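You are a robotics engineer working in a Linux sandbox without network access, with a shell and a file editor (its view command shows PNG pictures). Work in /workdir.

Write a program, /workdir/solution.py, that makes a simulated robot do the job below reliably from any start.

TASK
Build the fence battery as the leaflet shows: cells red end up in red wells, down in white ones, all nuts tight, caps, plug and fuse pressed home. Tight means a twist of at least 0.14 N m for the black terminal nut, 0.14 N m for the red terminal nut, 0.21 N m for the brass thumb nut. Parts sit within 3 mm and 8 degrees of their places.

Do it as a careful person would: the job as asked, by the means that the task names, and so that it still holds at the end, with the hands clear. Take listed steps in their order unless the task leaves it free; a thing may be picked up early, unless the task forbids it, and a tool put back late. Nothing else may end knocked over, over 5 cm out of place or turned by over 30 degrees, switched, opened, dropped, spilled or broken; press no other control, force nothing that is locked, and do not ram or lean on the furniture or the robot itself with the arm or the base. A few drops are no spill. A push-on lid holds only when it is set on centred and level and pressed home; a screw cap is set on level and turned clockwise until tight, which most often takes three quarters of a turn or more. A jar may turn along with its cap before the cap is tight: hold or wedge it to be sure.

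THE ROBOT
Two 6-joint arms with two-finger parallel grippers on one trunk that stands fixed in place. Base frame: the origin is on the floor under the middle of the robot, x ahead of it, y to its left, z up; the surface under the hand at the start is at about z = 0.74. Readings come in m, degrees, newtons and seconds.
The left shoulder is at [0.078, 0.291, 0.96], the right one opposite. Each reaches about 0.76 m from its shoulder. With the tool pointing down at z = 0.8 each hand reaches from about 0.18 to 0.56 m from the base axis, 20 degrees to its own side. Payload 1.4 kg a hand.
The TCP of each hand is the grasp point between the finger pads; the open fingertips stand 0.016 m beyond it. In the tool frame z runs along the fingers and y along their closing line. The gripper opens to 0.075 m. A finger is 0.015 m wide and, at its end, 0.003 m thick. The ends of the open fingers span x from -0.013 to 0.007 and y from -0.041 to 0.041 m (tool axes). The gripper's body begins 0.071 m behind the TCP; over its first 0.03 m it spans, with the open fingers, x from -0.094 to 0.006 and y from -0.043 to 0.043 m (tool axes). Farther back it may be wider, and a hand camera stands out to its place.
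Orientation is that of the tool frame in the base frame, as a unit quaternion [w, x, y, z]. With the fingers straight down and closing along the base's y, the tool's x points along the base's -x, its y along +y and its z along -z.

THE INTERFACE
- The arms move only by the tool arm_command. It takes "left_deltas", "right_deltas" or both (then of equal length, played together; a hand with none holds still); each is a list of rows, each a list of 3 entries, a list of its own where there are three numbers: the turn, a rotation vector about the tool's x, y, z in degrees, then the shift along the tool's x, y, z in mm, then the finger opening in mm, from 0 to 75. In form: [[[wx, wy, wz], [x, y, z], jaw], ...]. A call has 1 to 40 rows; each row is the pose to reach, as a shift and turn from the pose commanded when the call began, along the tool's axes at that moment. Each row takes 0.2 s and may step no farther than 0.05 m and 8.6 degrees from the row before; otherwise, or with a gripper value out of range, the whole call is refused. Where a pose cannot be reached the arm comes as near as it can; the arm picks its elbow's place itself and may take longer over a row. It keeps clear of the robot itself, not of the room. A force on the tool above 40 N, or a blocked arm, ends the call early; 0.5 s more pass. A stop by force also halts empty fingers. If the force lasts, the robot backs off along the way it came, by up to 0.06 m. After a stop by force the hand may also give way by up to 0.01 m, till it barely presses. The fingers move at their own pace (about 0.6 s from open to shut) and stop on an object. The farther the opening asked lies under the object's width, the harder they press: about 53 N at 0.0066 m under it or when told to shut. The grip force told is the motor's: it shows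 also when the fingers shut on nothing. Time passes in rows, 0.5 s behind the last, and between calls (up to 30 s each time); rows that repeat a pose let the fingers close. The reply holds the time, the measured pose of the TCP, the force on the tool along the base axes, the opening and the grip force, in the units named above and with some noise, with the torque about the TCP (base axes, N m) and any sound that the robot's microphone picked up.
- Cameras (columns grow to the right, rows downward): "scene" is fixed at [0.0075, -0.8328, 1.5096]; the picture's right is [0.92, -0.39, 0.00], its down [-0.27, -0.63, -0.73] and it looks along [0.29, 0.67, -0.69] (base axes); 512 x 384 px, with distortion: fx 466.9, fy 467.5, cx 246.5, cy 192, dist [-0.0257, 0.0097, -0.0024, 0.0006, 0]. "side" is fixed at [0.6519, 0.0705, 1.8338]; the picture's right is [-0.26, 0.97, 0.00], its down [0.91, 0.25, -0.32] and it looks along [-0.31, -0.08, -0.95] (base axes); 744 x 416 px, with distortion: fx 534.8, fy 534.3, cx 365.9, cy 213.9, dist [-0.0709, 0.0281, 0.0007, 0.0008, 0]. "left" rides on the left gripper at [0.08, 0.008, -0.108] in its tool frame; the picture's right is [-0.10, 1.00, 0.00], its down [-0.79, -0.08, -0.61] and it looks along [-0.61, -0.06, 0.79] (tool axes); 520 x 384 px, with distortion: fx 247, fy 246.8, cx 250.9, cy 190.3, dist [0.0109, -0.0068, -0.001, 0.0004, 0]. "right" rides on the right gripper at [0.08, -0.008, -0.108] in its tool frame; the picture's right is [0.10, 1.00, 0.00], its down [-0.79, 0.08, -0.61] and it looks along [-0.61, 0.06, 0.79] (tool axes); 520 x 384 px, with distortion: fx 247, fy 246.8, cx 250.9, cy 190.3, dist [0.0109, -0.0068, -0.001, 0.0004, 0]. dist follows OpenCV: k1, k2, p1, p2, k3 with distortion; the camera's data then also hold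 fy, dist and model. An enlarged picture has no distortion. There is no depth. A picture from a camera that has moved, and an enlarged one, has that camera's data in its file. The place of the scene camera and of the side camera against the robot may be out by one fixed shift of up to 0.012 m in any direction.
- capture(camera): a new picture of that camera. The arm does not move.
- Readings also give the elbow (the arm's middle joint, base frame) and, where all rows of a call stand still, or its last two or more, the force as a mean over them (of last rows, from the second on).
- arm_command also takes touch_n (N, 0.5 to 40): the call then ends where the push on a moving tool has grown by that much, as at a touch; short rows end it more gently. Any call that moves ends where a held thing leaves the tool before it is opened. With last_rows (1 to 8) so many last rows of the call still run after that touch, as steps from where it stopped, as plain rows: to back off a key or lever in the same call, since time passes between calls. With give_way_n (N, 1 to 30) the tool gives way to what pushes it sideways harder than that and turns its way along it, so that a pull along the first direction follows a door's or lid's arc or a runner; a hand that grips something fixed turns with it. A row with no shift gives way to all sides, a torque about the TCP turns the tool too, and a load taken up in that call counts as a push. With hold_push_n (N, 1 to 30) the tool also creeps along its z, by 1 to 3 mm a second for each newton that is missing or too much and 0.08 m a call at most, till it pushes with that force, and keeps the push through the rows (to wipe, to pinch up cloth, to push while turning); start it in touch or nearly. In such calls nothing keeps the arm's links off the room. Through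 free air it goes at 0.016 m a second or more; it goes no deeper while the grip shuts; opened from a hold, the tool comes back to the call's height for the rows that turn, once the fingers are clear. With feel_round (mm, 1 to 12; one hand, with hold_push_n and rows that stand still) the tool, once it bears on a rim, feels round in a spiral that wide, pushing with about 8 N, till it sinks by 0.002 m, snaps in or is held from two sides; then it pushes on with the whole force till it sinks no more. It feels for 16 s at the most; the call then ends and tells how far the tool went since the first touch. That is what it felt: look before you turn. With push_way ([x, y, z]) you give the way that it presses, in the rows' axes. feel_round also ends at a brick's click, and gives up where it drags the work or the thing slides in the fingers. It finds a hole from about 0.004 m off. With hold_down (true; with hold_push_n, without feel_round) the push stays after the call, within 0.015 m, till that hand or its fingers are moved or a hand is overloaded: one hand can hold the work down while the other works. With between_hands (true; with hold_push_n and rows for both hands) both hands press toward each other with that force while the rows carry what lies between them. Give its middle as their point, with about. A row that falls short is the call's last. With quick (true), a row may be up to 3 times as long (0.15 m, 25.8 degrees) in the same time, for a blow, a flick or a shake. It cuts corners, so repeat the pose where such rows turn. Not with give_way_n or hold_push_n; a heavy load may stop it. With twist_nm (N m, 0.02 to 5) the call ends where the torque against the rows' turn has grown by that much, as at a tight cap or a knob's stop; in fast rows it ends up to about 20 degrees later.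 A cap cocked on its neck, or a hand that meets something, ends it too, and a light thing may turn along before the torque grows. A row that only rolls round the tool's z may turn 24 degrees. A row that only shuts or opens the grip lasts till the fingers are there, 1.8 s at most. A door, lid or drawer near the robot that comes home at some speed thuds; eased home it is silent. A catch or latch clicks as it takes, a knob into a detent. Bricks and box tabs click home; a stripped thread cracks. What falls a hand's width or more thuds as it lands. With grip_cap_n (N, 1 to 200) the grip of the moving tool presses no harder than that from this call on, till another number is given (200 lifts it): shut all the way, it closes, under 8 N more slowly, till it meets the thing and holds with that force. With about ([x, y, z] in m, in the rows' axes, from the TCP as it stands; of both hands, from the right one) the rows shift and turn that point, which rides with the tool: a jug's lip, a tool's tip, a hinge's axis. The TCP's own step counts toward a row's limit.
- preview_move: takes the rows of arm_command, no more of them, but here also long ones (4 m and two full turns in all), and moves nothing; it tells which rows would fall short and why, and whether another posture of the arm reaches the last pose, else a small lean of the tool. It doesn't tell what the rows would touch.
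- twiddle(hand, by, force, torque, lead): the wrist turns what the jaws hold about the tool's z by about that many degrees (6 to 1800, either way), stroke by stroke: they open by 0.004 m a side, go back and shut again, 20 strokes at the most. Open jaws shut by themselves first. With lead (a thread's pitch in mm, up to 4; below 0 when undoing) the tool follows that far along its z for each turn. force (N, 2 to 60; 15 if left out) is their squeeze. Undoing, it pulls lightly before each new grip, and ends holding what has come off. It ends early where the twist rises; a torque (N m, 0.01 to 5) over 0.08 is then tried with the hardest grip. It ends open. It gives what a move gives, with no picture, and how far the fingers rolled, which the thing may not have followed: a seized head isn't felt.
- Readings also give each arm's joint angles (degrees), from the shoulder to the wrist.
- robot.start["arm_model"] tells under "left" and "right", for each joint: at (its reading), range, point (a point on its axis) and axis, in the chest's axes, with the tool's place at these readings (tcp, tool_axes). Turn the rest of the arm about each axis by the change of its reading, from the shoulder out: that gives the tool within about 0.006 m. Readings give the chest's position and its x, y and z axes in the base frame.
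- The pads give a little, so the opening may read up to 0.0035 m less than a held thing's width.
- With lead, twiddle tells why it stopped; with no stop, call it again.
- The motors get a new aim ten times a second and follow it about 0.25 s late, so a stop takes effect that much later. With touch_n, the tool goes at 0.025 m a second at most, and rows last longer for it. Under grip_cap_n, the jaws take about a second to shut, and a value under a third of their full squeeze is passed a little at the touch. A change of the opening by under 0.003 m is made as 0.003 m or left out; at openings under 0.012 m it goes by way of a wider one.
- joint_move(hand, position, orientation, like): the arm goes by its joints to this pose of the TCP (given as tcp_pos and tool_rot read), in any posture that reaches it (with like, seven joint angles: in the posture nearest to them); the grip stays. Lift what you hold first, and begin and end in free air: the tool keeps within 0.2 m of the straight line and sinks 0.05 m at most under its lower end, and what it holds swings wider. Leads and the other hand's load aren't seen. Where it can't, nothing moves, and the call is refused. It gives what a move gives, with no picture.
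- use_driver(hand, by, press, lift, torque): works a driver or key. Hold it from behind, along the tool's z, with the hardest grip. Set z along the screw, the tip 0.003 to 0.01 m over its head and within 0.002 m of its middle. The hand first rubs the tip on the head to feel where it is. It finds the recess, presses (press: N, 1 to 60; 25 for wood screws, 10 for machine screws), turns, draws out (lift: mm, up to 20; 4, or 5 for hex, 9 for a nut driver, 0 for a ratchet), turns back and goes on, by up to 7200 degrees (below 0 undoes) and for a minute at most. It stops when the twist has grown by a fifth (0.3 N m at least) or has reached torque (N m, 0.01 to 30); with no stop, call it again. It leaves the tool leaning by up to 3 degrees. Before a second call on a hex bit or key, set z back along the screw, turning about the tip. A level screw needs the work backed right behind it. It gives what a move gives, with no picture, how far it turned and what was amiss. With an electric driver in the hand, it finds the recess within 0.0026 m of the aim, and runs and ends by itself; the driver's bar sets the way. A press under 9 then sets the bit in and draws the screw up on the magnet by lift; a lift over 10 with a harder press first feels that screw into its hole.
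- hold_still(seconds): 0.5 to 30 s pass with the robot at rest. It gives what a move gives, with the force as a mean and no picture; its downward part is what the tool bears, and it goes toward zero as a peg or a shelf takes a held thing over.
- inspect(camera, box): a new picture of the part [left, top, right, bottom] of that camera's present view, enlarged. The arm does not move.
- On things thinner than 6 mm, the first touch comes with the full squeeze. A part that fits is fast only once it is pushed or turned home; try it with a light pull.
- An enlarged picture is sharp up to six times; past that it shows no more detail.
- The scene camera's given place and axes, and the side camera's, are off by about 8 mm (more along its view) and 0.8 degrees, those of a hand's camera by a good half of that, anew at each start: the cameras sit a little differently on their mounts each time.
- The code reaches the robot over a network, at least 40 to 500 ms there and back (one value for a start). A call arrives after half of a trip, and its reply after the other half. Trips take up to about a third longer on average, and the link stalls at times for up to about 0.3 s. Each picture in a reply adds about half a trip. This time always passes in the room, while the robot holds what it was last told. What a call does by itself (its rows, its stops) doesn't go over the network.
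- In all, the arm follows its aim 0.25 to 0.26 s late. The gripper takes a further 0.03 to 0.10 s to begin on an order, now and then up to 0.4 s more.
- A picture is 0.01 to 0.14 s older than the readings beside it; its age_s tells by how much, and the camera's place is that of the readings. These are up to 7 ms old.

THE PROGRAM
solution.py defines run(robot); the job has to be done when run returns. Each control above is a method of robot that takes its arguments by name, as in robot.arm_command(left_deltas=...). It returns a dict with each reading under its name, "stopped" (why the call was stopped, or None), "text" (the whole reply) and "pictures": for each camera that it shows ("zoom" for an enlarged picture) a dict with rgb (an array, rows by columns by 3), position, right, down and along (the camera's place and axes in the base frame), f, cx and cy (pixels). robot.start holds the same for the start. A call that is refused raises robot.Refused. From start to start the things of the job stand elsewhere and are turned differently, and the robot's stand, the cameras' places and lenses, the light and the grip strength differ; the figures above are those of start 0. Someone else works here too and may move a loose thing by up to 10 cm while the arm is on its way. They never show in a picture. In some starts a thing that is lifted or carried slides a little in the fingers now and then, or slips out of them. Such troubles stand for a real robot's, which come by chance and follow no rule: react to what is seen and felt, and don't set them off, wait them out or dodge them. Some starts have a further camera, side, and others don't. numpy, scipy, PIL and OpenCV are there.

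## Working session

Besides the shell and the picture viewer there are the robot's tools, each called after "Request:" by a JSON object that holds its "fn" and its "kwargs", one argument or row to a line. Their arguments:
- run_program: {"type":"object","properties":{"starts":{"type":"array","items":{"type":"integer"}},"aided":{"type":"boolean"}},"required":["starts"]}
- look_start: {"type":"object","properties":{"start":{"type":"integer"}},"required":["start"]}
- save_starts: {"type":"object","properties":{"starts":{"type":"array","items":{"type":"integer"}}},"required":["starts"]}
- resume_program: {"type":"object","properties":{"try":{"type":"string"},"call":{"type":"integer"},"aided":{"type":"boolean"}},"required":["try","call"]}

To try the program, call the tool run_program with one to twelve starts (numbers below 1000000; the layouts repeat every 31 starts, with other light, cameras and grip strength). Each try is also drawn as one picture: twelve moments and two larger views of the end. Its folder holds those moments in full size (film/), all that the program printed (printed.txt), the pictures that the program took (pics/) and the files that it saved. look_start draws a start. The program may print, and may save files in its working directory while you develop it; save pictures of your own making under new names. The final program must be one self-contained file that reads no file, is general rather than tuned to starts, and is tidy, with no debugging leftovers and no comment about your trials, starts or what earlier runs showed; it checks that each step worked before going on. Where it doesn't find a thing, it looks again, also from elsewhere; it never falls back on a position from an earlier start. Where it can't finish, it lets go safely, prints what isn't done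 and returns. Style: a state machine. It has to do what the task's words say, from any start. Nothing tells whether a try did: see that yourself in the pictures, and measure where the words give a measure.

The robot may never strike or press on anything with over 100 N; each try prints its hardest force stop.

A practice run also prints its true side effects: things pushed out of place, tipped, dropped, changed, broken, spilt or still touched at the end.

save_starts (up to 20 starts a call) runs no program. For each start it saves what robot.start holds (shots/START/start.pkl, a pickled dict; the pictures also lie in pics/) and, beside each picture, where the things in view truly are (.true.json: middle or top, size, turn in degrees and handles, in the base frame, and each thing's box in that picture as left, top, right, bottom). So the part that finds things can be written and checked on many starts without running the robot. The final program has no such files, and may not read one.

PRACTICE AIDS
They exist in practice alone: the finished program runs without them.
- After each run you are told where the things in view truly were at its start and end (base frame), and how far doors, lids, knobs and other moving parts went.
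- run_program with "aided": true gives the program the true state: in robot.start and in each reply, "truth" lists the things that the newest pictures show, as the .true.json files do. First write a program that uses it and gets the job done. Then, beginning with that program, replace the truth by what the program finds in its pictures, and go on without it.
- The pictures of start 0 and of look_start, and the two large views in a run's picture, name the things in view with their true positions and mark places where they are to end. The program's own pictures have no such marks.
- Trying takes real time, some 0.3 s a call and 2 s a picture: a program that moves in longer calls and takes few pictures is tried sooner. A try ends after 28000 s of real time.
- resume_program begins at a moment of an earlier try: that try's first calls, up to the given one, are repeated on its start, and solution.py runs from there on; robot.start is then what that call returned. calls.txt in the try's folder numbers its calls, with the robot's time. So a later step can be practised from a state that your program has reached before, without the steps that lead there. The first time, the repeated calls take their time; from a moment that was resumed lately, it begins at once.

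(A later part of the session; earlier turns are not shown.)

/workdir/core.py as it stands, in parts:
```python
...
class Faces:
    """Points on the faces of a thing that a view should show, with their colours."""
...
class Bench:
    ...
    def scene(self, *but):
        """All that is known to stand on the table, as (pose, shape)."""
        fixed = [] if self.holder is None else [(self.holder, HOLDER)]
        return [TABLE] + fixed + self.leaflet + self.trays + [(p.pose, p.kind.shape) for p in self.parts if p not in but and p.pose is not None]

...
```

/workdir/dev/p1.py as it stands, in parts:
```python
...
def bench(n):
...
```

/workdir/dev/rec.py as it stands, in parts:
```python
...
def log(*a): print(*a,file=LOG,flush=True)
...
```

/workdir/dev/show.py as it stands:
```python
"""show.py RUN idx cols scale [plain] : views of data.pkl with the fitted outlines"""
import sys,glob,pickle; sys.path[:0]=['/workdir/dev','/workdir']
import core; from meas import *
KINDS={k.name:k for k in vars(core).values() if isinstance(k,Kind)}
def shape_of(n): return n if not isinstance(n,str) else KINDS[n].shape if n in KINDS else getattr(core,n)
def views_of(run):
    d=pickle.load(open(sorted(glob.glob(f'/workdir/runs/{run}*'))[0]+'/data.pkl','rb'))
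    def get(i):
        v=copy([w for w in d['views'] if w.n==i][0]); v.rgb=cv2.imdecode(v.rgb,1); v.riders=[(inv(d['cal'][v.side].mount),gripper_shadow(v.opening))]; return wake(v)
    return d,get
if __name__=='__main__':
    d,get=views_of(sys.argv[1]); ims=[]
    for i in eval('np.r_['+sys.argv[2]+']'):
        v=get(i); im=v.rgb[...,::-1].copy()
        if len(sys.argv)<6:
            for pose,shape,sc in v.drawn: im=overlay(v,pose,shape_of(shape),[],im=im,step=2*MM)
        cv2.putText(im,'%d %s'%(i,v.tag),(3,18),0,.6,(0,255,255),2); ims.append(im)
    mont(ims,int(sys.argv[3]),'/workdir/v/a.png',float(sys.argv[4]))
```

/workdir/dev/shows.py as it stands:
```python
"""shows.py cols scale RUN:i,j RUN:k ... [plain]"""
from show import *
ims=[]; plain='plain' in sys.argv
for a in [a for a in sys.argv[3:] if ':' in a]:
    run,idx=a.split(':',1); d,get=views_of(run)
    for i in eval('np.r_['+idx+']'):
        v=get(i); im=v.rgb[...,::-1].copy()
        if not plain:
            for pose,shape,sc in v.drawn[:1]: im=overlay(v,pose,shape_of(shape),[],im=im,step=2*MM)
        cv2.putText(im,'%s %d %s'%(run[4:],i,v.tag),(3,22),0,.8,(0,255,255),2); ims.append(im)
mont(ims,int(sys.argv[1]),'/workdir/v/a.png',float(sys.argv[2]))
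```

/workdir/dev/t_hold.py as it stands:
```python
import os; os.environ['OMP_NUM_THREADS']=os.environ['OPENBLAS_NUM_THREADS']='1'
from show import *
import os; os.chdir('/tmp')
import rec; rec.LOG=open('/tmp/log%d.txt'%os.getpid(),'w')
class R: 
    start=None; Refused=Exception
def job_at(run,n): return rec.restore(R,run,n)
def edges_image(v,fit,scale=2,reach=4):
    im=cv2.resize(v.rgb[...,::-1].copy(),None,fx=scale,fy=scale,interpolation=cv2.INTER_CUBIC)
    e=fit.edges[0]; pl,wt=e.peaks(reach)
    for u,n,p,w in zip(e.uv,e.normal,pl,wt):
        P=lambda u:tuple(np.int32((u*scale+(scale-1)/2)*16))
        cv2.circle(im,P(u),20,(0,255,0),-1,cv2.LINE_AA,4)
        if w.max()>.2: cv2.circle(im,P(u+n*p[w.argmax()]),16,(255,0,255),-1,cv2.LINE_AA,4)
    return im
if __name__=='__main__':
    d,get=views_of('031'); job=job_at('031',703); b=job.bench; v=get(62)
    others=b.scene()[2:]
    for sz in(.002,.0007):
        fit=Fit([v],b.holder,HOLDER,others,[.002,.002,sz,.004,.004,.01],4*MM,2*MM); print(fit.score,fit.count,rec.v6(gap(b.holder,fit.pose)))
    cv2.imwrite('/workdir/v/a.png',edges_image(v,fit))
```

```bash
cd /workdir; sed -n 835,1075p runs/049_start36/log.txt | grep -v "^==" | cut -c1-150 | head -150
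```

```text
  plan black terminal nut left final cost 1.0 tilt 20 open 47 rel 41 head -20>-62 sweep 0 hold 3.9
  anchor left adrift False [-1.8  0.7 -3.6  0.1  0.1  0.1] dt 0.9
  sight 340 0.72 (fit 0.73) [-0.4  0.1 -0.6  0.   0.   0. ]
  glide [-1.6  0.1 -1.2  0.   0.   0.1] F [-0.4  0.3 -1. ]
  sight 341 0.67 (fit 0.69) [ 0.1  0.6 -0.5 -0.   0.   0. ]
  shut 25.5 52N [ 0.1  0.   0.2 -0.  -0.   0. ]
  glide [-1.5  0.1 -2.5  0.1  0.3  0.1] F [-0.1 -0.3 -0.7]
  inhand 342 0.69 0.85 n56 [-0.3 -0.1  0.2  0.1  0.4 -0. ] y -0.1 open 25.5 slant 20
  holder 343 0.67 n615 [ 1.3 -0.5 -0.6  0.  -0.1  0.2]
  inhand 344 0.67 0.85 n43 [ 0.1  0.1 -0.2 -0.   0.3  0. ] y -0.0 open 25.5 slant 21
  AIM [-2.1  2.4 34.2  0.1  0.2 -0.6] F [-0.4 -0.1  1.1]
  holder 345 0.66 n628 [-2.6 -1.1 -0.4 -0.  -0.2 -0.3]
  inhand 346 0.66 0.84 n43 [ 0.2  0.  -0.2 -0.   0.1  0. ] y -0.0 open 25.5 slant 21
  AIM [ 2.   2.1 19.   0.4  0.3  0.3] F [ 0.5  0.  -0.9]
  holder 347 0.66 n592 [-0.2  0.4 -0.4  0.  -0.1  0. ]
  inhand 348 0.66 0.83 n41 [ 0.1  0.   0.   0.  -0.3 -0. ] y 0.0 open 25.3 slant 20
  AIM [ 0.3  0.   5.3 -0.  -0.4  0.1] F [ 0.9 -1.8 -0.3]
  glide [ 0.8  0.8 -0.9  0.1  0.2 -0. ] F [-0.4 -1.  -0.2]
  plan black terminal nut right turn cost 9.6 tilt 20 open 41 rel 0 head 38>88 sweep 40 hold 7.4
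  anchor right adrift False [0. 0. 0. 0. 0. 0.] dt 0.9
  sight 349 0.69 (fit 0.73) [ 1.3  1.9  2.1 -0.   0.1 -0. ]
  glide [ 0.2 -0.2 -0.4 -0.2  0.1 -0.1] F [-0.1  0.2 -0.9]
  sight 350 0.74 (fit 0.74) [ 1.6  1.9 -0.2 -0.   0.  -0. ]
  holder 351 0.62 n293 [ 1.6  2.  -0.3  0.1 -0.3 -0.2]
  sight 352 0.78 (fit 0.78) [-0.1  0.2 -0.2  0.  -0.  -0. ]
  RESTING [-0.1  0.2  5.6 -0.1  0.4  0.2]
  shut 25.3 52N [-0.2 -0.  -0.   0.   0.1 -0. ]
  TURN h 5.6 ang 39 tw -0.05 [-0.2 -0.1  5.3  0.1  0.7] F [2.7 2.6 1.2] open 25.3 drift [-0.  -0.1 -0. ]
  holder 353 0.58 n318 [-0.4  0.4 -0.3  0.2 -0.3  0. ]
  sight 354 0.68 (fit 0.70) [-0.2  0.1 -0.1 -0.1  0.4 -0. ]
  RESTING [-0.2  0.1  5.5 -0.2  0.3 -0. ]
  shut 25.5 52N [-1.6 -0.3 -0.   0.1  0.6 -0.1]
  TURN h 5.5 ang 39 tw -0.09 [ 0.8 -0.6  5.2  0.1  0.5] F [1.  1.9 0.1] open 25.5 drift [ 1.  -0.7  0. ]
  holder 355 0.60 n297 [ 0.5 -0.6 -0.4  0.1 -0.3 -0. ]
  sight 356 0.78 (fit 0.78) [-0.1  0.2 -0.3 -0.1  0.3 -0. ]
  RESTING [-0.1  0.2  5.3 -0.1  0.3  0. ]
  shut 25.8 51N [-0.5  0.  -0.   0.   0.1  0. ]
  TURN h 5.3 ang 39 tw -0.02 [-0.1 -0.4  4.8 -0.3  0. ] F [1.7 2.6 1.2] open 25.8 drift [ 1.1 -1.   0.4]
  holder 357 0.59 n315 [-0.5  0.8 -0.5  0.1 -0.3  0.2]
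  sight 358 0.79 (fit 0.79) [-0.2  0.   0.  -0.1  0.3 -0. ]
  RESTING [-0.2  0.   5.4 -0.1  0.3 -0.2]
  shut 25.5 52N [-0.7 -0.   0.1  0.1  0.2 -0.1]
  TURN h 5.4 ang 39 tw -0.03 [ 0.8 -0.9  5.2 -0.2  0.1] F [2.8 2.1 0.3] open 25.5 drift [ 1.2 -1.3 -0.1]
  holder 359 0.60 n291 [ 0.7 -1.1 -0.2  0.1 -0.3 -0.2]
  sight 360 0.74 (fit 0.74) [-0.2  0.   0.1 -0.1  0.3 -0. ]
  RESTING [-0.2  0.   5.2 -0.1  0.3  0.2]
  shut 25.8 52N [-0.1  0.4 -0.   0.  -0.1  0.1]
  TURN h 5.2 ang 39 tw -0.09 [-0.7 -0.3  5.2 -0.2 -0.1] F [2.4 1.8 2.1] open 25.8 drift [ 0.8 -0.6 -1.1]
  holder 361 0.59 n318 [-0.6  0.8 -0.4  0.1 -0.3  0.1]
  sight 362 0.74 (fit 0.74) [-0.3  0.  -0.5 -0.1  0.3 -0. ]
  RESTING [-0.3  0.   5.  -0.1  0.3 -0.1]
  shut 25.8 52N [ 0.1 -0.5  0.   0.1  0.2 -0.2]
  TURN h 5.0 ang 39 tw -0.05 [ 0.6 -0.4  4.8 -0.1 -0. ] F [1.4 2.4 2.4] open 25.8 drift [ 0.6 -0.7 -0.7]
  holder 363 0.59 n299 [ 0.5 -0.6 -0.4  0.1 -0.3 -0.1]
  sight 364 0.77 (fit 0.77) [-0.2 -0.1  0.1 -0.1  0.3 -0. ]
  RESTING [-0.2 -0.1  5.1 -0.1  0.4  0.1]
  shut 25.3 52N [-0.8  0.  -0.   0.1  0.2 -0.1]
  TURN h 5.1 ang 39 tw -0.08 [-0.1 -0.2  4.8 -0.1  0.2] F [ 1.   1.6 -0.5] open 25.3 drift [ 0.9 -0.3 -0.9]
  holder 365 0.59 n328 [-0.7  0.5 -0.6  0.1 -0.3  0.2]
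  sight 366 0.78 (fit 0.78) [-0.1 -0.1 -0.3 -0.1  0.4 -0. ]
  RESTING [-0.1 -0.1  5.  -0.1  0.3 -0.2]
  shut 25.5 51N [-0.5  0.6  0.1  0.1  0.1  0. ]
  TURN h 5.0 ang 39 tw -0.02 [ 0.2 -1.   4.6  0.1 -0. ] F [ 3.   3.3 -0.2] open 25.5 drift [ 0.9 -1.3 -0.8]
  holder 367 0.60 n297 [ 0.8 -0.4 -0.4  0.1 -0.3 -0.1]
  sight 368 0.74 (fit 0.74) [-0.1 -0.2  0.2 -0.1  0.3 -0. ]
  RESTING [-0.1 -0.2  4.9 -0.2  0.4  0.1]
TROUBLE the black terminal nut does not go down its thread
  anchor right adrift False [-0. -0. -0.  0. -0.  0.] dt 1.8
  glide [ 0.4  1.  -0.2  0.2 -0.1 -0.1] F [-0.1 -0.2  0.9]
  plan black terminal nut left turn cost 10.5 tilt 15 open 41 rel 0 head -52>-52 sweep 40 hold 6.8
  anchor left adrift False [-2.6 -2.9 -2.  -0.4  0.3 -0.3] dt 92.3
  anchor left adrift False [ 0.4  0.2 -0.1  0.  -0.   0. ] dt 0.9
  sight 369 0.72 (fit 0.77) [ 1.  -0.9 -0.6 -0.   0.  -0. ]
  glide [-0.1 -0.7  1.2 -0.3  0.2 -0.1] F [-1.2  0.6 -0.2]
  sight 370 0.66 (fit 0.72) [ 0.1 -1.1  0.4  0.   0.  -0. ]
  holder 371 0.64 n554 [-0.1 -1.4 -0.5  0.  -0.1  0.4]
  sight 372 0.64 (fit 0.72) [ 0.4  0.1 -0.2 -0.  -0.   0. ]
  RESTING [ 0.4  0.1  4.7 -0.   0.1 -0.4]
  shut 25.5 52N [-0.  -0.2 -0.  -0.1  0.1 -0. ]
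  TURN h 4.7 ang 39 tw -0.05 [-1.5  0.1  4.3 -0.2  0.7] F [-1.3  3.4  1.4] open 25.5 drift [ 0.6 -0.1  0.5]
  holder 373 0.66 n521 [-1.1 -0.6 -0.3  0.1 -0.2 -0.1]
  sight 374 0.64 (fit 0.73) [ 0.5  0.1  0.  -0.1  0.1 -0. ]
  RESTING [ 0.5  0.1  4.5 -0.1  0.2  0.1]
  shut 25.5 52N [ 0.7  0.6 -0.1  0.2 -0.2  0.1]
  TURN h 4.5 ang 40 tw -0.06 [-1.5  0.2  4.3 -0.   0.4] F [-1.8  2.2 -0.1] open 25.5 drift [ 0.1 -0.1 -0.2]
  holder 375 0.66 n528 [ 0.2  0.3 -0.4  0.2 -0.1 -0.1]
  sight 376 0.67 (fit 0.77) [ 0.5  0.  -0.2 -0.1  0.2 -0. ]
  RESTING [ 0.5  0.   4.3 -0.2  0.1  0.1]
  shut 25.8 52N [ 1.   0.9  0.1  0.2 -0.3  0.1]
  TURN h 4.3 ang 40 tw -0.05 [-1.3  0.2  4.3 -0.1 -0.1] F [-0.4  2.5  0.1] open 25.8 drift [-0.8 -0.2 -0.2]
  holder 377 0.65 n546 [ 0.4 -0.1  0.   0.1 -0.1  0.1]
  sight 378 0.67 (fit 0.76) [ 0.4  0.1  0.2 -0.1  0.1 -0. ]
  RESTING [ 0.4  0.1  4.2 -0.1  0.1 -0.1]
  shut 25.5 52N [ 0.6  0.6  0.1  0.2 -0.2  0.1]
  TURN h 4.2 ang 40 tw -0.07 [-1.3  0.4  3.7 -0.2  0.1] F [-1.8  3.3 -0.3] open 25.5 drift [-1.1 -0.7 -0.9]
  holder 379 0.66 n554 [-0.8 -0.3 -0.3  0.1 -0.1 -0.1]
  sight 380 0.66 (fit 0.71) [ 0.5  0.  -0.5 -0.1  0.1 -0. ]
  RESTING [ 0.5  0.   4.  -0.1  0.1  0.1]
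  settle [0.2 0.9 3.3] > 1.5 1
  shut 25.5 52N [ 0.9  0.4  0.3  0.  -0.   0. ]
  TURN h 4.0 ang 39 tw -0.05 [-0.7  0.8  3.7  0.4  0.5] F [-1.8  3.5  1.2] open 25.5 drift [-1.  -0.3  0.7]
  holder 381 0.66 n522 [ 0.3  0.3 -0.1  0.1 -0.2  0. ]
  sight 382 0.60 (fit 0.67) [ 0.5  0.   0.2 -0.1  0.1 -0. ]
  RESTING [ 0.5  0.   4.  -0.1  0.2 -0. ]
  shut 25.8 52N [ 1.   1.   0.1  0.2 -0.3  0.1]
  TURN h 4.0 ang 40 tw -0.03 [-0.8  0.1  3.7 -0.3  0. ] F [-1.   2.7  0.4] open 25.8 drift [-1.8 -0.5 -0.3]
  holder 383 0.67 n558 [ 0.   0.3 -0.4  0.2 -0.1 -0. ]
  sight 384 0.59 (fit 0.66) [ 0.5 -0.  -0.5 -0.1  0.2 -0. ]
  RESTING [ 0.5 -0.   3.9 -0.2  0.1  0. ]
  shut 25.5 52N [-0.2 -0.3  0.2 -0.   0.  -0. ]
  TURN h 3.9 ang 39 tw -0.05 [-0.9 -0.1  3.5 -0.3  0.8] F [-2.3  3.7  1.9] open 25.5 drift [-1.4 -0.4  0.5]
  holder 385 0.66 n556 [ 0.  -0.  -0.3  0.2 -0.1 -0. ]
  sight 386 0.64 (fit 0.70) [ 0.6 -0.1 -0.2 -0.1  0.1 -0. ]
  RESTING [ 0.6 -0.1  3.5 -0.1  0.1  0. ]
  shut 25.3 52N [ 0.3  0.3 -0.1  0.2 -0.3  0. ]
  TURN h 3.5 ang 39 tw -0.06 [-1.  -0.1  3.6 -0.3  0.5] F [-0.8  3.4 -0.2] open 25.3 drift [-1.4 -1.   0.8]
  holder 387 0.66 n571 [ 0.2 -0.  -0.5  0.1 -0.1  0.1]
  sight 388 0.60 (fit 0.67) [ 0.5 -0.1 -0.2 -0.2  0.1 -0. ]
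  RESTING [ 0.5 -0.1  3.6 -0.1  0.1 -0.1]
  shut 25.8 52N [ 0.5  0.5 -0.1  0.1 -0.2  0.1]
  TURN h 3.6 ang 39 tw -0.07 [-0.8  0.3  3.5  0.   0.4] F [-2.5  3.5  1.5] open 25.8 drift [-0.9 -2.   1.4]
  holder 389 0.66 n530 [ 0.3 -0.1 -0.1  0.1 -0.1 -0. ]
  sight 390 0.64 (fit 0.72) [ 0.5 -0.1  0.2 -0.1  0.1 -0. ]
  RESTING [ 0.5 -0.1  3.4 -0.1  0.1  0. ]
  shut 25.5 52N [ 0.4  0.5 -0.   0.2 -0.2 -0.1]
  TURN h 3.4 ang 39 tw -0.05 [-1.4  0.3  3.1 -0.   0.3] F [-1.3  5.4 -0.7] open 25.5 drift [-1.4 -1.9  0.9]
  holder 391 0.65 n566 [-0.2 -0.1 -0.5  0.2 -0.1 -0. ]
  sight 392 0.66 (fit 0.74) [ 0.6 -0.2 -0.6 -0.1  0.1 -0. ]
  RESTING [ 0.6 -0.2  3.2 -0.2  0.1  0. ]
  shut 25.3 52N [-0.5 -0.4  0.1 -0.1  0.1  0. ]
  TURN h 3.2 ang 39 tw -0.03 [-1.6 -0.   3.1 -0.2  0.8] F [-0.2  1.7  2.1] open 25.3 drift [-0.8 -1.7  2.2]
  holder 393 0.65 n524 [ 0.5  0.6 -0.2  0.1 -0.2  0.2]
  sight 394 0.62 (fit 0.72) [ 0.5  0.1  0.5 -0.2  0.1 -0. ]
  RESTING [ 0.5  0.1  3.4 -0.1  0.2 -0.2]
  settle [-2.1 -0.9 -2.6] > 2.0 1
  shut 25.8 52N [ 1.1  0.9 -0.   0.2 -0.2  0. ]
  TURN h 3.4 ang 39 tw -0.04 [-1.8  0.   2.8 -0.   0.3] F [-1.2  3.9  1.2] open 25.8 drift [-1.8 -2.2  0.9]
  holder 395 0.67 n539 [ 0.2  0.  -0.4  0.1 -0.1 -0. ]
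  sight 396 0.65 (fit 0.74) [ 0.3  0.2 -0.2 -0.1  0.2 -0. ]
  RESTING [ 0.3  0.2  3.4 -0.2  0.2  0. ]
TROUBLE the black terminal nut does not go down its thread
  anchor left adrift False [0.  0.1 0.1 0.  0.  0. ] dt 1.8
  glide [ 0.3  1.1 -2.   0.2  0.1  0.1] F [ 0.6  0.  -0.2]
  plan black terminal nut left turn cost 10.8 tilt 15 open 41 rel 0 head -52>-52 sweep 50 hold 6.8
  anchor left adrift False [-0.1 -0.1  0.1 -0.   0.   0.1] dt 0.9
  sight 397 0.75 (fit 0.79) [-1.  -0.7  0.4 -0.   0.  -0. ]
  glide [ 0.9 -1.9  1.8 -0.3  0.   0. ] F [-0.3 -0.5 -0.5]
  sight 398 0.65 (fit 0.75) [ 0.3 -0.1 -0.5 -0.  -0.   0. ]
  holder 399 0.66 n547 [-0.3  0.1 -0.   0.1 -0.  -0.1]
  sight 400 0.63 (fit 0.72) [ 0.4  0.1  0.5 -0.   0.  -0. ]
```

```bash
cd /workdir; grep -n -i "stop" runs/049_start48/log.txt | cut -c1-220 | head; grep -n -i "stopped" runs/049_start*/log.txt | cut -c1-200 | head -30
```

```text
241:    ! 298 488.4 stopped in row 4 (left hand): the force on the tool passed its limit at 40 N (the readings are from after the stop); the commanded pose is now the measured one [('stopped in row 4 (left hand)', 'the f
307:    ! 358 598.1 stopped in row 4 (left hand): the force on the tool passed its limit at 40 N (the readings are from after the stop); the commanded pose is now the measured one [('stopped in row 4 (left hand)', 'the f
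490:    ! 528 969.4 stopped in row 18 (left hand): the torque grew by the amount asked; the commanded pose is now the measured one [('stopped in row 18 (left hand)', 'the torque grew by the amount asked; the commanded po
606:    ! 630 1198.5 stopped in row 14 (right hand): the torque grew by the amount asked; the commanded pose is now the measured one [('stopped in row 14 (right hand)', 'the torque grew by the amount asked; the commanded
621:    ! 644 1221.8 stopped in row 3 (right hand): the torque grew by the amount asked; the commanded pose is now the measured one [('stopped in row 3 (right hand)', 'the torque grew by the amount asked; the commanded p
884:    ! 883 1714.8 stopped in row 3 (right hand): the torque grew by the amount asked; the commanded pose is now the measured one [('stopped in row 3 (right hand)', 'the torque grew by the amount asked; the commanded p
1026:    ! 1008 1974.8 stopped in row 10 (left hand): the torque grew by the amount asked; the commanded pose is now the measured one [('stopped in row 10 (left hand)', 'the torque grew by the amount asked; the commanded
runs/049_start31/log.txt:512:    ! 547 1261.8 stopped in row 20 (left hand): the torque grew by the amount asked; the commanded pose is now the measured one [('stopped in row 20 (left hand)', 'the tor
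runs/049_start31/log.txt:526:    ! 560 1288.5 stopped in row 3 (left hand): the torque grew by the amount asked; the commanded pose is now the measured one [('stopped in row 3 (left hand)', 'the torqu
runs/049_start31/log.txt:644:    ! 664 1570.2 stopped in row 16 (right hand): the torque grew by the amount asked; the commanded pose is now the measured one [('stopped in row 16 (right hand)', 'the t
runs/049_start31/log.txt:900:    ! 892 2155.0 stopped in row 8 (right hand): the torque grew by the amount asked; the commanded pose is now the measured one [('stopped in row 8 (right hand)', 'the tor
runs/049_start31/log.txt:1041:    ! 1016 2468.6 stopped in row 9 (left hand): the torque grew by the amount asked; the commanded pose is now the measured one [('stopped in row 9 (left hand)', 'the tor
runs/049_start34/log.txt:636:    ! 834 1842.8 stopped in row 7 (left hand): the torque grew by the amount asked; the commanded pose is now the measured one [('stopped in row 7 (left hand)', 'the torqu
runs/049_start34/log.txt:795:    ! 977 2203.3 stopped in row 20 (right hand): the torque grew by the amount asked; the commanded pose is now the measured one [('stopped in row 20 (right hand)', 'the t
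runs/049_start34/log.txt:809:    ! 990 2230.2 stopped in row 3 (right hand): the torque grew by the amount asked; the commanded pose is now the measured one [('stopped in row 3 (right hand)', 'the tor
runs/049_start34/log.txt:883:    ! 1055 2373.3 stopped in row 11 (right hand): the arm was blocked; the commanded pose is now the measured one [('stopped in row 11 (right hand)', 'the arm was blocked;
runs/049_start34/log.txt:1097:    ! 1275 2926.9 stopped in row 20 (right hand): the torque grew by the amount asked; the commanded pose is now the measured one [('stopped in row 20 (right hand)', 'the
runs/049_start34/log.txt:1238:    ! 1400 3247.7 stopped in row 10 (left hand): the torque grew by the amount asked; the commanded pose is now the measured one [('stopped in row 10 (left hand)', 'the t
runs/049_start34/log.txt:1318:    ! 1471 3402.8 stopped in row 12 (left hand): the arm was blocked; the commanded pose is now the measured one [('heard', 'snap'), ('stopped in row 12 (left hand)', 'th
runs/049_start36/log.txt:470:    ! 509 1028.7 stopped in row 16 (right hand): the torque grew by the amount asked; the commanded pose is now the measured one [('stopped in row 16 (right hand)', 'the t
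runs/049_start36/log.txt:587:    ! 611 1278.8 stopped in row 16 (right hand): the torque grew by the amount asked; the commanded pose is now the measured one [('stopped in row 16 (right hand)', 'the t
runs/049_start36/log.txt:819:    ! 818 1735.0 stopped in row 21 (right hand): the torque grew by the amount asked; the commanded pose is now the measured one [('stopped in row 21 (right hand)', 'the t
runs/049_start36/log.txt:1194:    ! 1150 2364.8 stopped in row 4 (left hand): the torque grew by the amount asked; the commanded pose is now the measured one [('stopped in row 4 (left hand)', 'the tor
runs/049_start40/log.txt:203:    ! 253 417.4 stopped in row 4 (left hand): the force on the tool passed its limit at 40 N (the readings are from after the stop); the commanded pose is now the measured
runs/049_start40/log.txt:513:    ! 531 969.1 stopped in row 6 (left hand): the torque grew by the amount asked; the commanded pose is now the measured one [('stopped in row 6 (left hand)', 'the torque
runs/049_start40/log.txt:633:    ! 637 1213.5 stopped in row 18 (right hand): the torque grew by the amount asked; the commanded pose is now the measured one [('stopped in row 18 (right hand)', 'the t
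runs/049_start40/log.txt:1264:    ! 1379 2540.7 stopped in row 16 (right hand): the torque grew by the amount asked; the commanded pose is now the measured one [('stopped in row 16 (right hand)', 'the
runs/049_start40/log.txt:1404:    ! 1501 2795.2 stopped in row 12 (left hand): the torque grew by the amount asked; the commanded pose is now the measured one [('stopped in row 12 (left hand)', 'the t
runs/049_start48/log.txt:241:    ! 298 488.4 stopped in row 4 (left hand): the force on the tool passed its limit at 40 N (the readings are from after the stop); the commanded pose is now the measured
runs/049_start48/log.txt:307:    ! 358 598.1 stopped in row 4 (left hand): the force on the tool passed its limit at 40 N (the readings are from after the stop); the commanded pose is now the measured
runs/049_start48/log.txt:490:    ! 528 969.4 stopped in row 18 (left hand): the torque grew by the amount asked; the commanded pose is now the measured one [('stopped in row 18 (left hand)', 'the torq
runs/049_start48/log.txt:606:    ! 630 1198.5 stopped in row 14 (right hand): the torque grew by the amount asked; the commanded pose is now the measured one [('stopped in row 14 (right hand)', 'the t
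runs/049_start48/log.txt:621:    ! 644 1221.8 stopped in row 3 (right hand): the torque grew by the amount asked; the commanded pose is now the measured one [('stopped in row 3 (right hand)', 'the tor
runs/049_start48/log.txt:884:    ! 883 1714.8 stopped in row 3 (right hand): the torque grew by the amount asked; the commanded pose is now the measured one [('stopped in row 3 (right hand)', 'the tor
runs/049_start48/log.txt:1026:    ! 1008 1974.8 stopped in row 10 (left hand): the torque grew by the amount asked; the commanded pose is now the measured one [('stopped in row 10 (left hand)', 'the t
runs/049_start49/log.txt:305:    ! 398 784.5 stopped in row 12 (right hand): the arm was blocked; the commanded pose is now the measured one [('stopped in row 12 (right hand)', 'the arm was blocked; t
runs/049_start49/log.txt:313:    ! 409 805.6 stopped in row 12 (right hand): the arm was blocked; the commanded pose is now the measured one [('stopped in row 12 (right hand)', 'the arm was blocked; t
```

```bash
cd /workdir; sed -n 228,246p runs/049_start48/log.txt | cut -c1-130; echo; sed -n 299,312p runs/049_start48/log.txt | cut -c1-130; echo; sed -n 196,207p runs/049_start40/log.txt | cut -c1-130; sed -n '/^class Arm/,$p' src/d_arm.py
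```

```text
  inhand 122 0.71 0.75 n227 [ 1.  -0.1  0.1  0.2  0.2 -0.1] y -0.1 open 31.1 slant 30
== onward cell, red end down call 284 t 464 cpu 35
== insert cell, red end down call 284 t 464 cpu 35
  holder 123 0.69 n316 [ 2.  -0.2  1.9 -0.1 -0.1  0.2]
  inhand 124 0.69 0.76 n180 [-0.1 -0.   0.1  0.1 -0.  -0. ] y -0.2 open 31.1 slant 30
  AIM [-3.8 -2.  30.7  0.3  0.2 -0.5] F [ 3.1 -3.5 -1. ]
  holder 125 0.63 n333 [-1.4 -0.5  1.7 -0.2 -0.  -0.2]
  inhand 126 0.63 0.64 n121 [ 0.1  0.   0.2 -0.   0.3  0. ] y -0.1 open 31.1 slant 30
  AIM [ 1.6  0.8 22.9  0.4  0.3  0.2] F [-1.   0.4 -2.4]
  holder 127 0.60 n323 [-0.8 -0.5  1.5 -0.1 -0.1 -0.2]
  inhand 128 0.67 0.68 n87 [ 0.2 -0.1 -0.8  0.  -0.5 -0. ] y -0.2 open 31.1 slant 30
  AIM [-1.1  1.3  8.9 -0.3  0.1  0.1] F [ 2.2 -2.5 -1. ]
== seat cell, red end down call 297 t 487 cpu 36
    ! 298 488.4 stopped in row 4 (left hand): the force on the tool passed its limit at 40 N (the readings are from after the stop
  anchor left adrift False [ 0.1 -0.2  0.5 -0.1 -0.   0.1] dt 0.8
  holder 129 0.55 n314 [-1.2 -0.1  0.6 -0.  -0.  -0.1]
  inhand 130 0.68 0.69 n71 [-0.1 -0.1 -0.   0.  -0.1 -0. ] y -0.3 open 31.1 slant 30
  AIM [-0.8  1.  -0.3  0.2  0.3 -0.2] F [-2.1  4.1 -1.6]
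== release cell, red end down call 302 t 493 cpu 37

  AIM [-7.1 -5.5 33.5  0.1 -0.3 -0.8] F [ 3.2 -7.2 -1.2]
  holder 151 0.58 n646 [-1.2 -0.6  1.7 -0.1 -0.2 -0.1]
  inhand 152 0.70 0.70 n206 [-0.1  0.1 -0.  -0.2 -0.1  0.1] y 0.6 open 31.1 slant 30
  AIM [ 1.4 -0.7 27.2  0.1 -0.5  0.2] F [-3.1  3.8 -3.2]
  holder 153 0.63 n659 [-1.  -0.8  1.3 -0.  -0.2 -0.1]
  inhand 154 0.63 0.72 n147 [-0.2 -0.   0.2  0.  -0.1 -0. ] y 0.5 open 31.1 slant 29
  AIM [ 0.2  0.7 12.   0.2  0.3 -0. ] F [ 0.3 -0.7 -1.1]
== seat cell, red end down call 357 t 596 cpu 42
    ! 358 598.1 stopped in row 4 (left hand): the force on the tool passed its limit at 40 N (the readings are from after the stop
  anchor left adrift False [-0.5 -0.5 -2.3 -0.1 -0.  -0.1] dt 0.9
  holder 155 0.65 n657 [-1.1 -0.5  1.1 -0.  -0.1 -0.1]
  inhand 156 0.71 0.72 n124 [ 0.3 -0.1 -0.3  0.1  0.2 -0. ] y 0.4 open 31.1 slant 30
  AIM [-0.3 -0.  -0.7  0.1  0.5 -0.2] F [ 0.6 -1.9  1.5]
== release cell, red end down call 362 t 603 cpu 43

  holder 108 0.66 n719 [-1.  -0.2  0.9 -0.1 -0.1 -0.1]
  inhand 109 0.66 0.73 n130 [-0.1  0.   0.  -0.  -0.   0. ] y 0.0 open 30.8 slant 20
  AIM [ 1.2 -0.1 29.5 -0.3 -0.2  0.1] F [-4.   4.2 -2.6]
  holder 110 0.66 n727 [ 0.  -0.5  0.9 -0.1 -0.1 -0.1]
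  inhand 111 0.66 0.73 n93 [-0.1 -0.  -0.1  0.  -0.2 -0. ] y -0.0 open 30.8 slant 19
  AIM [-0.3  1.  10.8 -0.   0.1  0. ] F [ 3.3 -2.3 -1.3]
== seat cell, red end down call 252 t 416 cpu 40
    ! 253 417.4 stopped in row 4 (left hand): the force on the tool passed its limit at 40 N (the readings are from after the stop
  anchor left adrift False [ 0.1 -0.3  0.4 -0.  -0.1 -0. ] dt 0.8
  holder 112 0.65 n717 [-0.3  0.1  0.3 -0.1 -0.1 -0.1]
  inhand 113 0.71 0.67 n56 [-0.   0.   0.2 -0.   0.1  0. ] y -0.0 open 30.8 slant 20
  AIM [-0.   0.7  0.   0.1  0.2 -0. ] F [-2.7  1.9  0.7]
class Arm:
    """Moves one arm in true coordinates and takes pictures with its camera."""

    PAD_GIVE = 1.2

    def __init__(self, robot, side):
        self.robot, self.side, self.sign = robot, side, 1 if side == 'left' else -1
        self.chain = Chain(robot.start, side)
        self.way, self.jaw, self.load, self.shunned = np.zeros(6), 75., None, []
        self.droop, self.droop_weight = np.array([0, .6, 1.4, 0, 0, 0]) * DEG, np.array([np.inf, .5, .2, np.inf, np.inf, np.inf])
        self._note(robot.start)
        self.aim, self.goal, self.adrift = self.q.copy(), self.q.copy(), True
        first = View(robot.start['pictures'][side])
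        self.lens = first.f, first.centre
        self.given_mount = inv(self.chain.forward(self.q)[0]) @ first.read
        self.calibration = Calibration(self.chain, self.given_mount)

    # -- readings and kinematics

    def _note(self, reply):
        self.reply = reply
        q = np.array(reply[self.side + '_joint angles'])[JOINTS] * DEG
        pose, jac = self.chain.jacobian(q)
        miss = reply[self.side + '_tcp_pos'] - pose[:3, 3]
        self.q = q + jac[:3].T @ np.linalg.solve(jac[:3] @ jac[:3].T + .02 * np.eye(3), miss)
        self.opening = reply[self.side + '_opening'] / MM
        self.force = np.array(reply.get(self.side + '_mean force', reply[self.side + '_force']))

    @property
    def mount(self):
        return self.calibration.mount

    def tool_at(self, q, way=0.):
        return self.calibration.camera(q, way) @ inv(self.mount)

    def tool(self):
        return self.tool_at(self.q, self.way)

    def solve(self, goal):
        """Motor angles that put the true tool at the goals, and the angle to spare; below zero: out of reach."""
        cal, chain = self.calibration, self.chain
        link, bend = chain.inverse(inv(cal.base()) @ goal @ self.mount @ inv(cal.true_mount()))
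        q = link - cal.offsets(link - cal.offsets(link, 0.), 0.)
        low, high = chain.low + 4 * DEG, chain.high - 4 * DEG
        return np.clip(q, low, high), np.minimum(bend, np.minimum(q - low, high - q).min(-1))

    def spare(self, goal, push=0.):
        """The angle to spare when pushing down at these goals, where nearness to the body counts as well."""
        q, spare = self.solve(goal)
        aims = q + self.strain(q, -push * UP, FINGERTIP) if push else q
        return np.minimum(spare, (self.chain.clearance(aims) - 8 * MM) * 15)

    def dislike(self, tools):
        """How like these tool poses are to those at which there has been trouble."""
        return sum(np.exp(-2 * (((tools - pose) * [1, 1, 1, 8]) ** 2).sum((-1, -2))) for pose in self.shunned)

    def reach(self, point):
        return norm((point - apply(self.calibration.base(), self.chain.points[0]))[..., :2], axis=-1)

    def bearing(self, point):
        way = point - apply(self.calibration.base(), self.chain.points[0])
        return np.arctan2(way[..., 1], way[..., 0])

    # -- motion

    def anchor(self):
        """Make the commanded pose a known one, which it is not at the start and after a stop."""
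        pose = self.chain.forward(self.aim)[0]
        turned = np.roll(Rotation.from_matrix(pose[:3, :3]).as_quat(), 1)
        with suppress(self.robot.Refused):
            self._note(self.robot.joint_move(hand=self.side, position=pose[:3, 3].tolist(), orientation=turned.tolist(),
                                             like=np.insert(self.aim / DEG, 2, 0).tolist()))
            self.adrift = bool(self.reply['stopped'])

    def send(self, aims, jaw=None, **options):
        """Play a list of aims for the motors, one row each; True if they all ran."""
        self.jaw = self.jaw if jaw is None else float(np.clip(jaw, 0, 75))
        if self.adrift:
            self.anchor()
        for i in range(0, len(aims), 40):
            chunk = np.array(aims[i:i + 40])
            steps = inv(self.chain.forward(self.aim)[0]) @ self.chain.forward(chunk)[0]
            rows = [[(rotvec(s[:3, :3]) / DEG).tolist(), (s[:3, 3] / MM).tolist(), self.jaw] for s in steps]
            self._note(self.robot.arm_command(**{self.side + '_deltas': rows}, **options))
            for change in np.diff(np.vstack([self.aim, chunk]), axis=0):
                self.way = np.clip(self.way + change / (DEAD_BAND + .1 * DEG), -1, 1)
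            self.aim = chunk[-1]
            if self.reply['stopped'] or any('out of reach' in name for name in self.reply):
                self.aim, self.goal, self.adrift = self.rest_aim(self.q), self.q.copy(), True
                return False
        return True

    def steps(self, start, waypoints, length=.036, angle=7 * DEG):
        """Motor angles along straight lines in joint space, in steps that a row may take."""
        path = []
        for q in waypoints:
            poses = self.chain.forward(np.linspace(start, q, 9))[0]
            way = 8 * gap(poses[:-1], poses[1:])
            n = int(np.ceil(max(norm(way[:, :3], axis=1).max() / length, norm(way[:, 3:], axis=1).max() / angle,
                                np.abs(q - start).max() / (1.3 * angle), .1)))
            path += [start + (q - start) * k / n for k in range(1, n + 1)]
            start = q
        return path

    def line(self, start, goal, step=.01):
        """Motor angles along the straight way between two true poses."""
        way = gap(start, goal)
        n = int(np.ceil(max(norm(way[:3]) / step, norm(way[3:]) / (5 * DEG), .1)))
        return list(self.solve(moved(start, np.outer(np.arange(1, n + 1) / n, way)))[0])

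    def strain(self, q, force, point):
        """How far the aims must lie beyond q for this point of the tool to push with this force."""
        tool, points, axes = self.chain.forward(np.asarray(q))
        return np.cross(axes, apply(tool, point) - points) @ force / STIFFNESS

    def rest_aim(self, q, push=0.):
        """The aims with which the motors would stand at q without friction, pushing the load down with that force."""
        aim = q + self.droop * self.chain.jacobian(q)[1][2]
        if self.load is None:
            return aim + self.strain(q, -push * UP, FINGERTIP)
        return aim + self.strain(q, (self.load.kind.weight - push) * UP, self.load.in_hand[:3, 3])

    def follow(self, path, jaw=None, rest=1, push=0., **options):
        """Run along motor angles, leading each joint by its friction."""
        aims, last, lead = [], self.goal, np.clip((self.aim - self.rest_aim(self.goal, push)) / DEAD_BAND, -1, 1)
        for q in path:
            lead = np.clip(lead + (q - last) / (.25 * DEG), -1, 1)
            aims.append(self.rest_aim(q, push) + .8 * lead * DEAD_BAND)
            last = q
        self.goal, pace = last, 2 if options.get('quick') else 1
        return self.send(self.steps(self.aim, aims, pace * .048, pace * 8.3 * DEG) + aims[-1:] * rest, jaw, **options)

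    def tremble(self, aims, size=1., jaw=None, **options):
        """Play aims with a tremble that takes the friction out of the joints and dies away at the end."""
        far = np.clip((abs(self.chain.jacobian(self.q)[1][2, 1]) - .3) / .25, 0, 1)
        rows = np.arange(-len(aims), 8)[:, None] // SHAKE_ROWS
        sizes = np.minimum(1, 1 - .7 * (rows + 1) * SHAKE_ROWS / 8) * (-1.) ** rows * size
        aims = np.array(aims + aims[-1:] * 10) + np.vstack([sizes, np.zeros((2, 6))]) * (SHAKE_NEAR + far * (SHAKE_FAR - SHAKE_NEAR))
        done = self.send(self.steps(self.aim, aims, .1, 16 * DEG), jaw, quick=True, **options)
        self.way = self.way * (size == 0)
        return done

    def shake(self, path, jaw=None, push=0.):
        """Run along motor angles, trembling; the downward push may be one number for each step.

        Friction counts in the force that stops the arm, so after a stop it goes on with less of a tremble."""
        aims, first = [self.rest_aim(q, f) for q, f in zip(path, push * np.ones(len(path)))], 0
        for size in 1, .7, .4:
            self.goal = path[-1]
            if self.tremble(aims[first:], size, jaw):
                return
            first = norm(np.array(path) - self.q, axis=1).argmin()
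        raise Trouble(f'the {self.side} arm is blocked')

    def settle(self, goal, within, tries, point=(0, 0, 0)):
        """Bring the tool in free air to a nearby pose, exactly; returns by how much the point misses its place."""
        q = self.solve(goal)[0]
        lever = self.chain.jacobian(q)[1][2]
        for attempt in range(tries):
            self.shake(self.steps(self.goal, [q], .008, 2 * DEG))
            self.droop_weight = .9 * self.droop_weight + lever ** 2
            self.droop = self.droop + np.clip(q - self.q, -.7 * DEG, .7 * DEG) * lever / self.droop_weight
            miss = norm((apply(self.tool(), point) - apply(goal, point)) * [1, 1, .6])
            if miss < within + attempt * .6 * MM:
                break
        return miss

    def landing(self, target):
        """The turns of the shoulder and the wrist that bring the foot of the load to a pose, and the foot's slopes."""
        tool, jac = self.tool(), self.chain.jacobian(self.q)[1]
        foot = tool @ self.load.in_hand
        slopes = np.vstack([jac[:3] - skew(foot[:3, 3] - tool[:3, 3]) @ jac[3:], jac[5]])
        turns = np.zeros(6)
        turns[[1, 3, 4, 5]] = np.linalg.solve(slopes[:, [1, 3, 4, 5]], gap(foot, target)[[0, 1, 2, 5]] * [1, 1, 1, self.load.kind.sides > 0])
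        return turns, slopes

    def trim(self, target, within=.8 * MM, tries=2):
        """Set the wrist so that the shoulder alone will bring the foot of the load down on the target."""
        for attempt in range(tries + 1):
            turns, slopes = self.landing(target)
            miss = slopes @ (turns * WRIST)
            miss = norm((miss - slopes[:, 1] * miss[2] / slopes[2, 1]) * [1, 1, 1, .04])
            if miss < within + attempt * .3 * MM or attempt == tries:
                return miss
            self.tremble([self.aim + turns * WRIST * (.7 if attempt else 1)] * 2, WRIST)

    def land(self, target, beyond=7 * MM):
        """Lower the load by the shoulder alone, on an arc that friction cannot bend."""
        turns, slopes = self.landing(target)
        shoulder = np.eye(6)[1]
        first = shoulder * (self.rest_aim(self.q) + DEAD_BAND - self.aim)
        rest = shoulder * (turns[1] - beyond / slopes[2, 1])
        self.send([self.aim + first + rest * k for k in (0, .25, .5, .75, 1, 1)])
        self.goal = self.q.copy()

    def set_jaw(self, jaw, rows=3, **options):
        self.send([self.aim] * rows, jaw, **options)

    def come_to_rest(self):
        self._note(self.robot.hold_still(seconds=1.5))

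    # -- pictures

    def pixels(self, camera, points):
        p = apply(inv(camera), points)
        return self.lens[1] + self.lens[0] * p[..., :2] / np.maximum(p[..., 2:], .02)

    def look(self, points=None, zoom=6.):
        """A picture, enlarged round the given true points if there are any."""
        low, high = np.zeros(2), CAMERA_SIZE
        if points is not None:
            uv = np.clip(self.pixels(self.calibration.camera(self.q, self.way), points), 0, CAMERA_SIZE)
            half = CAMERA_SIZE / 2 * np.clip((np.ptp(uv, axis=0) / CAMERA_SIZE).max(), 1 / zoom, 1)
            middle = np.clip((uv.min(0) + uv.max(0)) / 2, half, CAMERA_SIZE - half)
            low, high = middle - half, middle + half
        view = View(self.robot.inspect(camera=self.side, box=[round(v) for v in (*low, *high)])['pictures']['zoom'])
        view.q, view.way = self.chain.inverse(view.read @ inv(self.given_mount))[0], self.way.copy()
        view.pose = self.calibration.camera(view.q, view.way)
        view.tool = view.pose @ inv(self.mount)
        view.riders = [(inv(self.mount), gripper_shadow(self.opening))]
        if self.load:
            view.riders.append((inv(self.mount) @ self.load.in_hand, self.load.kind.shape))
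        return view

    def gripping(self, width):
        return abs(self.opening - (width - self.PAD_GIVE)) < 2.2

    def find_fingers(self):
        """Measure where the camera sits on the gripper; True if the fingers showed clearly."""
        mount = self.given_mount
        for jaw, zoom, spread in ((60, 1.5, 6 * MM), (16, 4, 1.5 * MM), (60, 4, .7 * MM)):
            self.set_jaw(jaw, 4)
            shape = Shape(*fingers(self.opening))
            view = self.look(apply(self.tool(), shape.corners[shape.corners[:, 2] > -.02] * 1.2), zoom)
            view.pose, view.riders = mount, []
            guess = search([view], np.eye(4), shape, [], [3 * spread] * 3 + [0], spread / 4)[0]
            fit = Fit([view], guess, shape, [], [spread] * 3 + [.004] * 3, MM + spread / 2, MM)
            mount = inv(fit.pose) @ mount
        self.calibration.mount = mount
        return fit.score > .6
```

```bash
cd /workdir; cat > /tmp/x.py <<'E'
import re,glob,numpy as np,collections
N=collections.defaultdict(list); big=[]
for f in sorted(glob.glob('runs/04[2-9]_start*/log.txt')+glob.glob('runs/038_start*/log.txt')):
    if '040_' in f or '041_' in f: continue
    kind=st=None
    for l in open(f):
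        m=re.match(r'== (\w+) (.*) call',l)
        if m: st,kind=m.groups()
        m=re.match(r'  inhand (\d+) ([\d.]+) ([\d.]+) n(\d+) \[(.*?)\]',l)
        if m:
            n=int(m[4]); v=np.array(m[5].split(),float); N[kind].append(n)
            if np.linalg.norm(v[:3])>3.5: big.append((f[5:-8],kind[:14],st,m[1],m[2],m[3],n,v[:3].round(1).tolist()))
for k,v in N.items(): print(k,len(v),np.quantile(v,[0,.02,.1,.5]))
print(len(big))
for b in big:
    if b[6]<60 or b[2] in('seat','press','insert'): print(*b)
E
python3 /tmp/x.py | cut -c1-130 | head -70
```

```text
cell, red end up 415 [ 58.   113.84 152.4  207.  ]
cell, red end down 472 [ 23.    56.84  91.1  170.  ]
link plate 216 [222.  225.2 240.  273. ]
brass thumb nut 174 [85.  86.  88.  92.5]
guard 111 [322.  351.4 375.  414. ]
white cap 376 [13.  16.5 31.  47. ]
red terminal nut 92 [78.   81.64 88.   93.  ]
black terminal nut 96 [32.  34.7 37.  46. ]
fuse 315 [30. 44. 56. 95.]
plug 174 [  0.    84.46  91.3  106.  ]
46
038_start16 cell, red end  insert 107 0.42 0.55 175 [13.7, -0.3, -7.1]
038_start23 cell, red end  insert 158 0.31 0.67 172 [2.3, 0.1, 6.1]
038_start8 cell, red end  seat 126 0.64 0.79 48 [-7.4, 0.7, 9.4]
043_start10 fuse insert 113 0.43 0.54 66 [-7.8, -0.8, 11.3]
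043_start10 fuse insert 117 0.38 0.45 54 [-4.0, 0.5, 5.4]
049_start34 cell, red end  seat 208 0.65 0.83 23 [-5.7, 0.3, 7.3]
049_start40 white cap grasp 302 0.66 0.75 44 [-1.6, 0.2, 3.8]
049_start40 white cap insert 410 0.53 0.62 42 [1.8, -0.4, -4.6]
049_start40 white cap set_down 481 0.36 0.58 51 [-1.4, 0.3, 7.3]
049_start40 white cap insert 486 0.53 0.63 38 [0.5, -0.4, -7.0]
049_start50 cell, red end  grasp 118 0.40 0.47 58 [-6.2, -0.1, 2.4]
```

```bash
cd /workdir; grep -n -B12 -A6 "inhand 208" runs/049_start34/log.txt | cut -c1-120; grep -n -B3 -A4 "inhand 126 " runs/038_start8/log.txt | cut -c1-120; cd dev; python3 shows.py 3 .8 049_start34:206,208 038_start8:126
```

```text
264-== insert cell, red end down call 445 t 905 cpu 127
265-  holder 201 0.67 n220 [ 2.9  1.2  1.  -0.1 -0.1  0.2]
266-  inhand 202 0.67 0.72 n199 [ 1.   0.1 -1.7 -0.   0.4  0. ] y -0.3 open 30.7 slant 40
267-  AIM [-3.9 -1.3 44.7  0.1  0.2 -0.4] F [ 2.2 -1.7 -1. ]
268-  holder 203 0.63 n190 [-1.2 -1.4  1.1 -0.2 -0.1 -0.4]
269-  inhand 204 0.63 0.73 n118 [-0.   0.2  0.2 -0.2  0.1  0.2] y -0.1 open 30.7 slant 41
270-  AIM [ 3.1  0.5 30.   0.1 -0.8  0.4] F [-2.2  1.8 -2. ]
271-  holder 205 0.58 n230 [-1.  -0.2  1.5 -0.3 -0.1 -0. ]
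272-  inhand 206 0.64 0.65 n68 [-0.2  0.   0.2 -0.  -0.1  0. ] y -0.1 open 30.7 slant 40
273-  AIM [0.8 0.3 9.1 0.3 0.  0.2] F [-1.7  1.6 -2.6]
274-== seat cell, red end down call 457 t 930 cpu 128
275-  holder 207 0.54 n266 [-0.7 -0.2  0.8 -0.2  0.1 -0.1]
276:  inhand 208 0.65 0.83 n23 [-5.7  0.3  7.3 -0.1 -0.1  0. ] y 0.2 open 30.7 slant 40
277-  AIM [ 6.6 -6.9 -2.9 -0.1 -0.3  0.1] F [-1.1  1.6  0.7]
278-== release cell, red end down call 460 t 936 cpu 128
279-  glide [-0.4 -0.1 -1.6 -0.  -0.  -0.1] F [-0.4 -0.1  0. ]
280-== check cell, red end down call 463 t 945 cpu 128
281-  holder 209 0.60 n204 [ 0.8 -0.1  1.4 -0.2 -0.1 -0. ]
282-  sight 210 0.37 (fit 0.64) [-1.3  2.  -0.1  0.4  0.3  0. ]
227-  AIM [ 0.2 -1.8  9.6 -0.4  0.3 -0.1] F [-2.6  0.9 -2.6]
228-== seat cell, red end down call 283 t 455 cpu 38
229-  holder 125 0.55 n255 [ 0.  -1.3  0.1 -0.1 -0.  -0.5]
230:  inhand 126 0.64 0.79 n48 [-7.4  0.7  9.4  0.1  0.7 -0.1] y -0.0 open 30.4
231-  AIM [ 8.1 -9.1 -3.2 -0.1  0.4  0.3] F [ 2.  -2.4  0.5]
232-== release cell, red end down call 286 t 459 cpu 39
233-  glide [ 0.3  0.8 -3.6  0.1  0.1  0.1] F [ 1.7 -0.4 -0.3]
234-== check cell, red end down call 289 t 466 cpu 39
```

View /workdir/v/a.png

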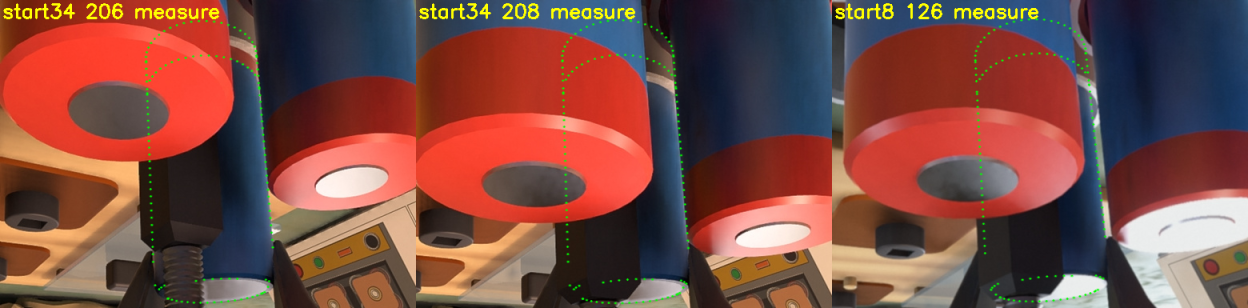

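```bash
cd /workdir/dev; ls ../runs/049_start34/ck_* | wc -l; sed -n 1,200p rec.py | grep -n "measure" ; cat > t_shown.py <<'E'
from t_hold import *
import re,glob
run=sys.argv[1]; d,get=views_of(run)
cks=sorted(int(re.findall(r'ck_(\d+)',f)[0]) for f in glob.glob('/workdir/runs/%s/ck_*'%run))
out={}
for l in open('/workdir/runs/%s/log.txt'%run):
    m=re.match(r'== (\w+) (.*) call (\d+)',l)
    if m: st,kind,ck=m[1],m[2],int(m[3]); job=None
    m=re.match(r'  inhand (\d+) ([\d.]+) ([\d.]+) n(\d+)',l)
    if m and ck in cks and st in('seat','press','insert') and ck<2000:
        job=job or job_at(run,ck); v=get(int(m[1])); v.riders=v.riders[:1]
        s=Faces(v,v.drawn[0][0],job.part.kind.shape,job.bench.scene()).shown
        out.setdefault(kind,[]).append('%s%s:%.2f'%(st[0],m[1],s))
for k,v in out.items(): print(k,*v[:40])
E
timeout 500 python3 t_shown.py 049_start34
```

```text
225
61:@wrapm(Carry,'measure')
cell, red end up i55:1.00 i57:1.00 i59:0.91 s61:0.82 i79:0.99 i81:0.99 i83:0.78 s85:0.33 i105:1.00 i107:1.00 i109:0.94 s111:0.84 i176:1.00 i178:1.00 i180:0.98 s182:0.85
cell, red end down i189:0.60 i191:0.61 i193:0.52 s195:0.35 i202:0.67 i204:0.61 i206:0.42 s208:0.25 s214:0.31 i234:1.00 i236:1.00 i238:0.99 s240:0.85 i260:0.99 i262:1.00 i264:0.97 s266:0.82
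link plate i273:0.91 i275:0.91 i277:0.91 s279:0.90 i286:0.89 i288:0.89 i290:0.89 s292:0.87
brass thumb nut i299:0.99 i301:0.99 i303:0.99 i359:0.99 i361:0.99 i363:0.99
guard i415:1.00 i417:1.00 i419:1.00 s421:1.00
white cap i428:0.91 i430:0.91 i432:0.91 p434:0.91 p436:0.91 i467:0.87 i469:0.87 i471:0.87 p473:0.87 p475:0.87
red terminal nut i482:0.98 i484:0.98 i486:0.98
black terminal nut i527:0.98 i529:0.99 i531:0.99
fuse i574:0.92 i576:0.92 i578:0.92 p580:0.92 p582:0.89
plug i589:0.97 i591:0.97 i593:0.91 p595:0.85 p597:0.85
```

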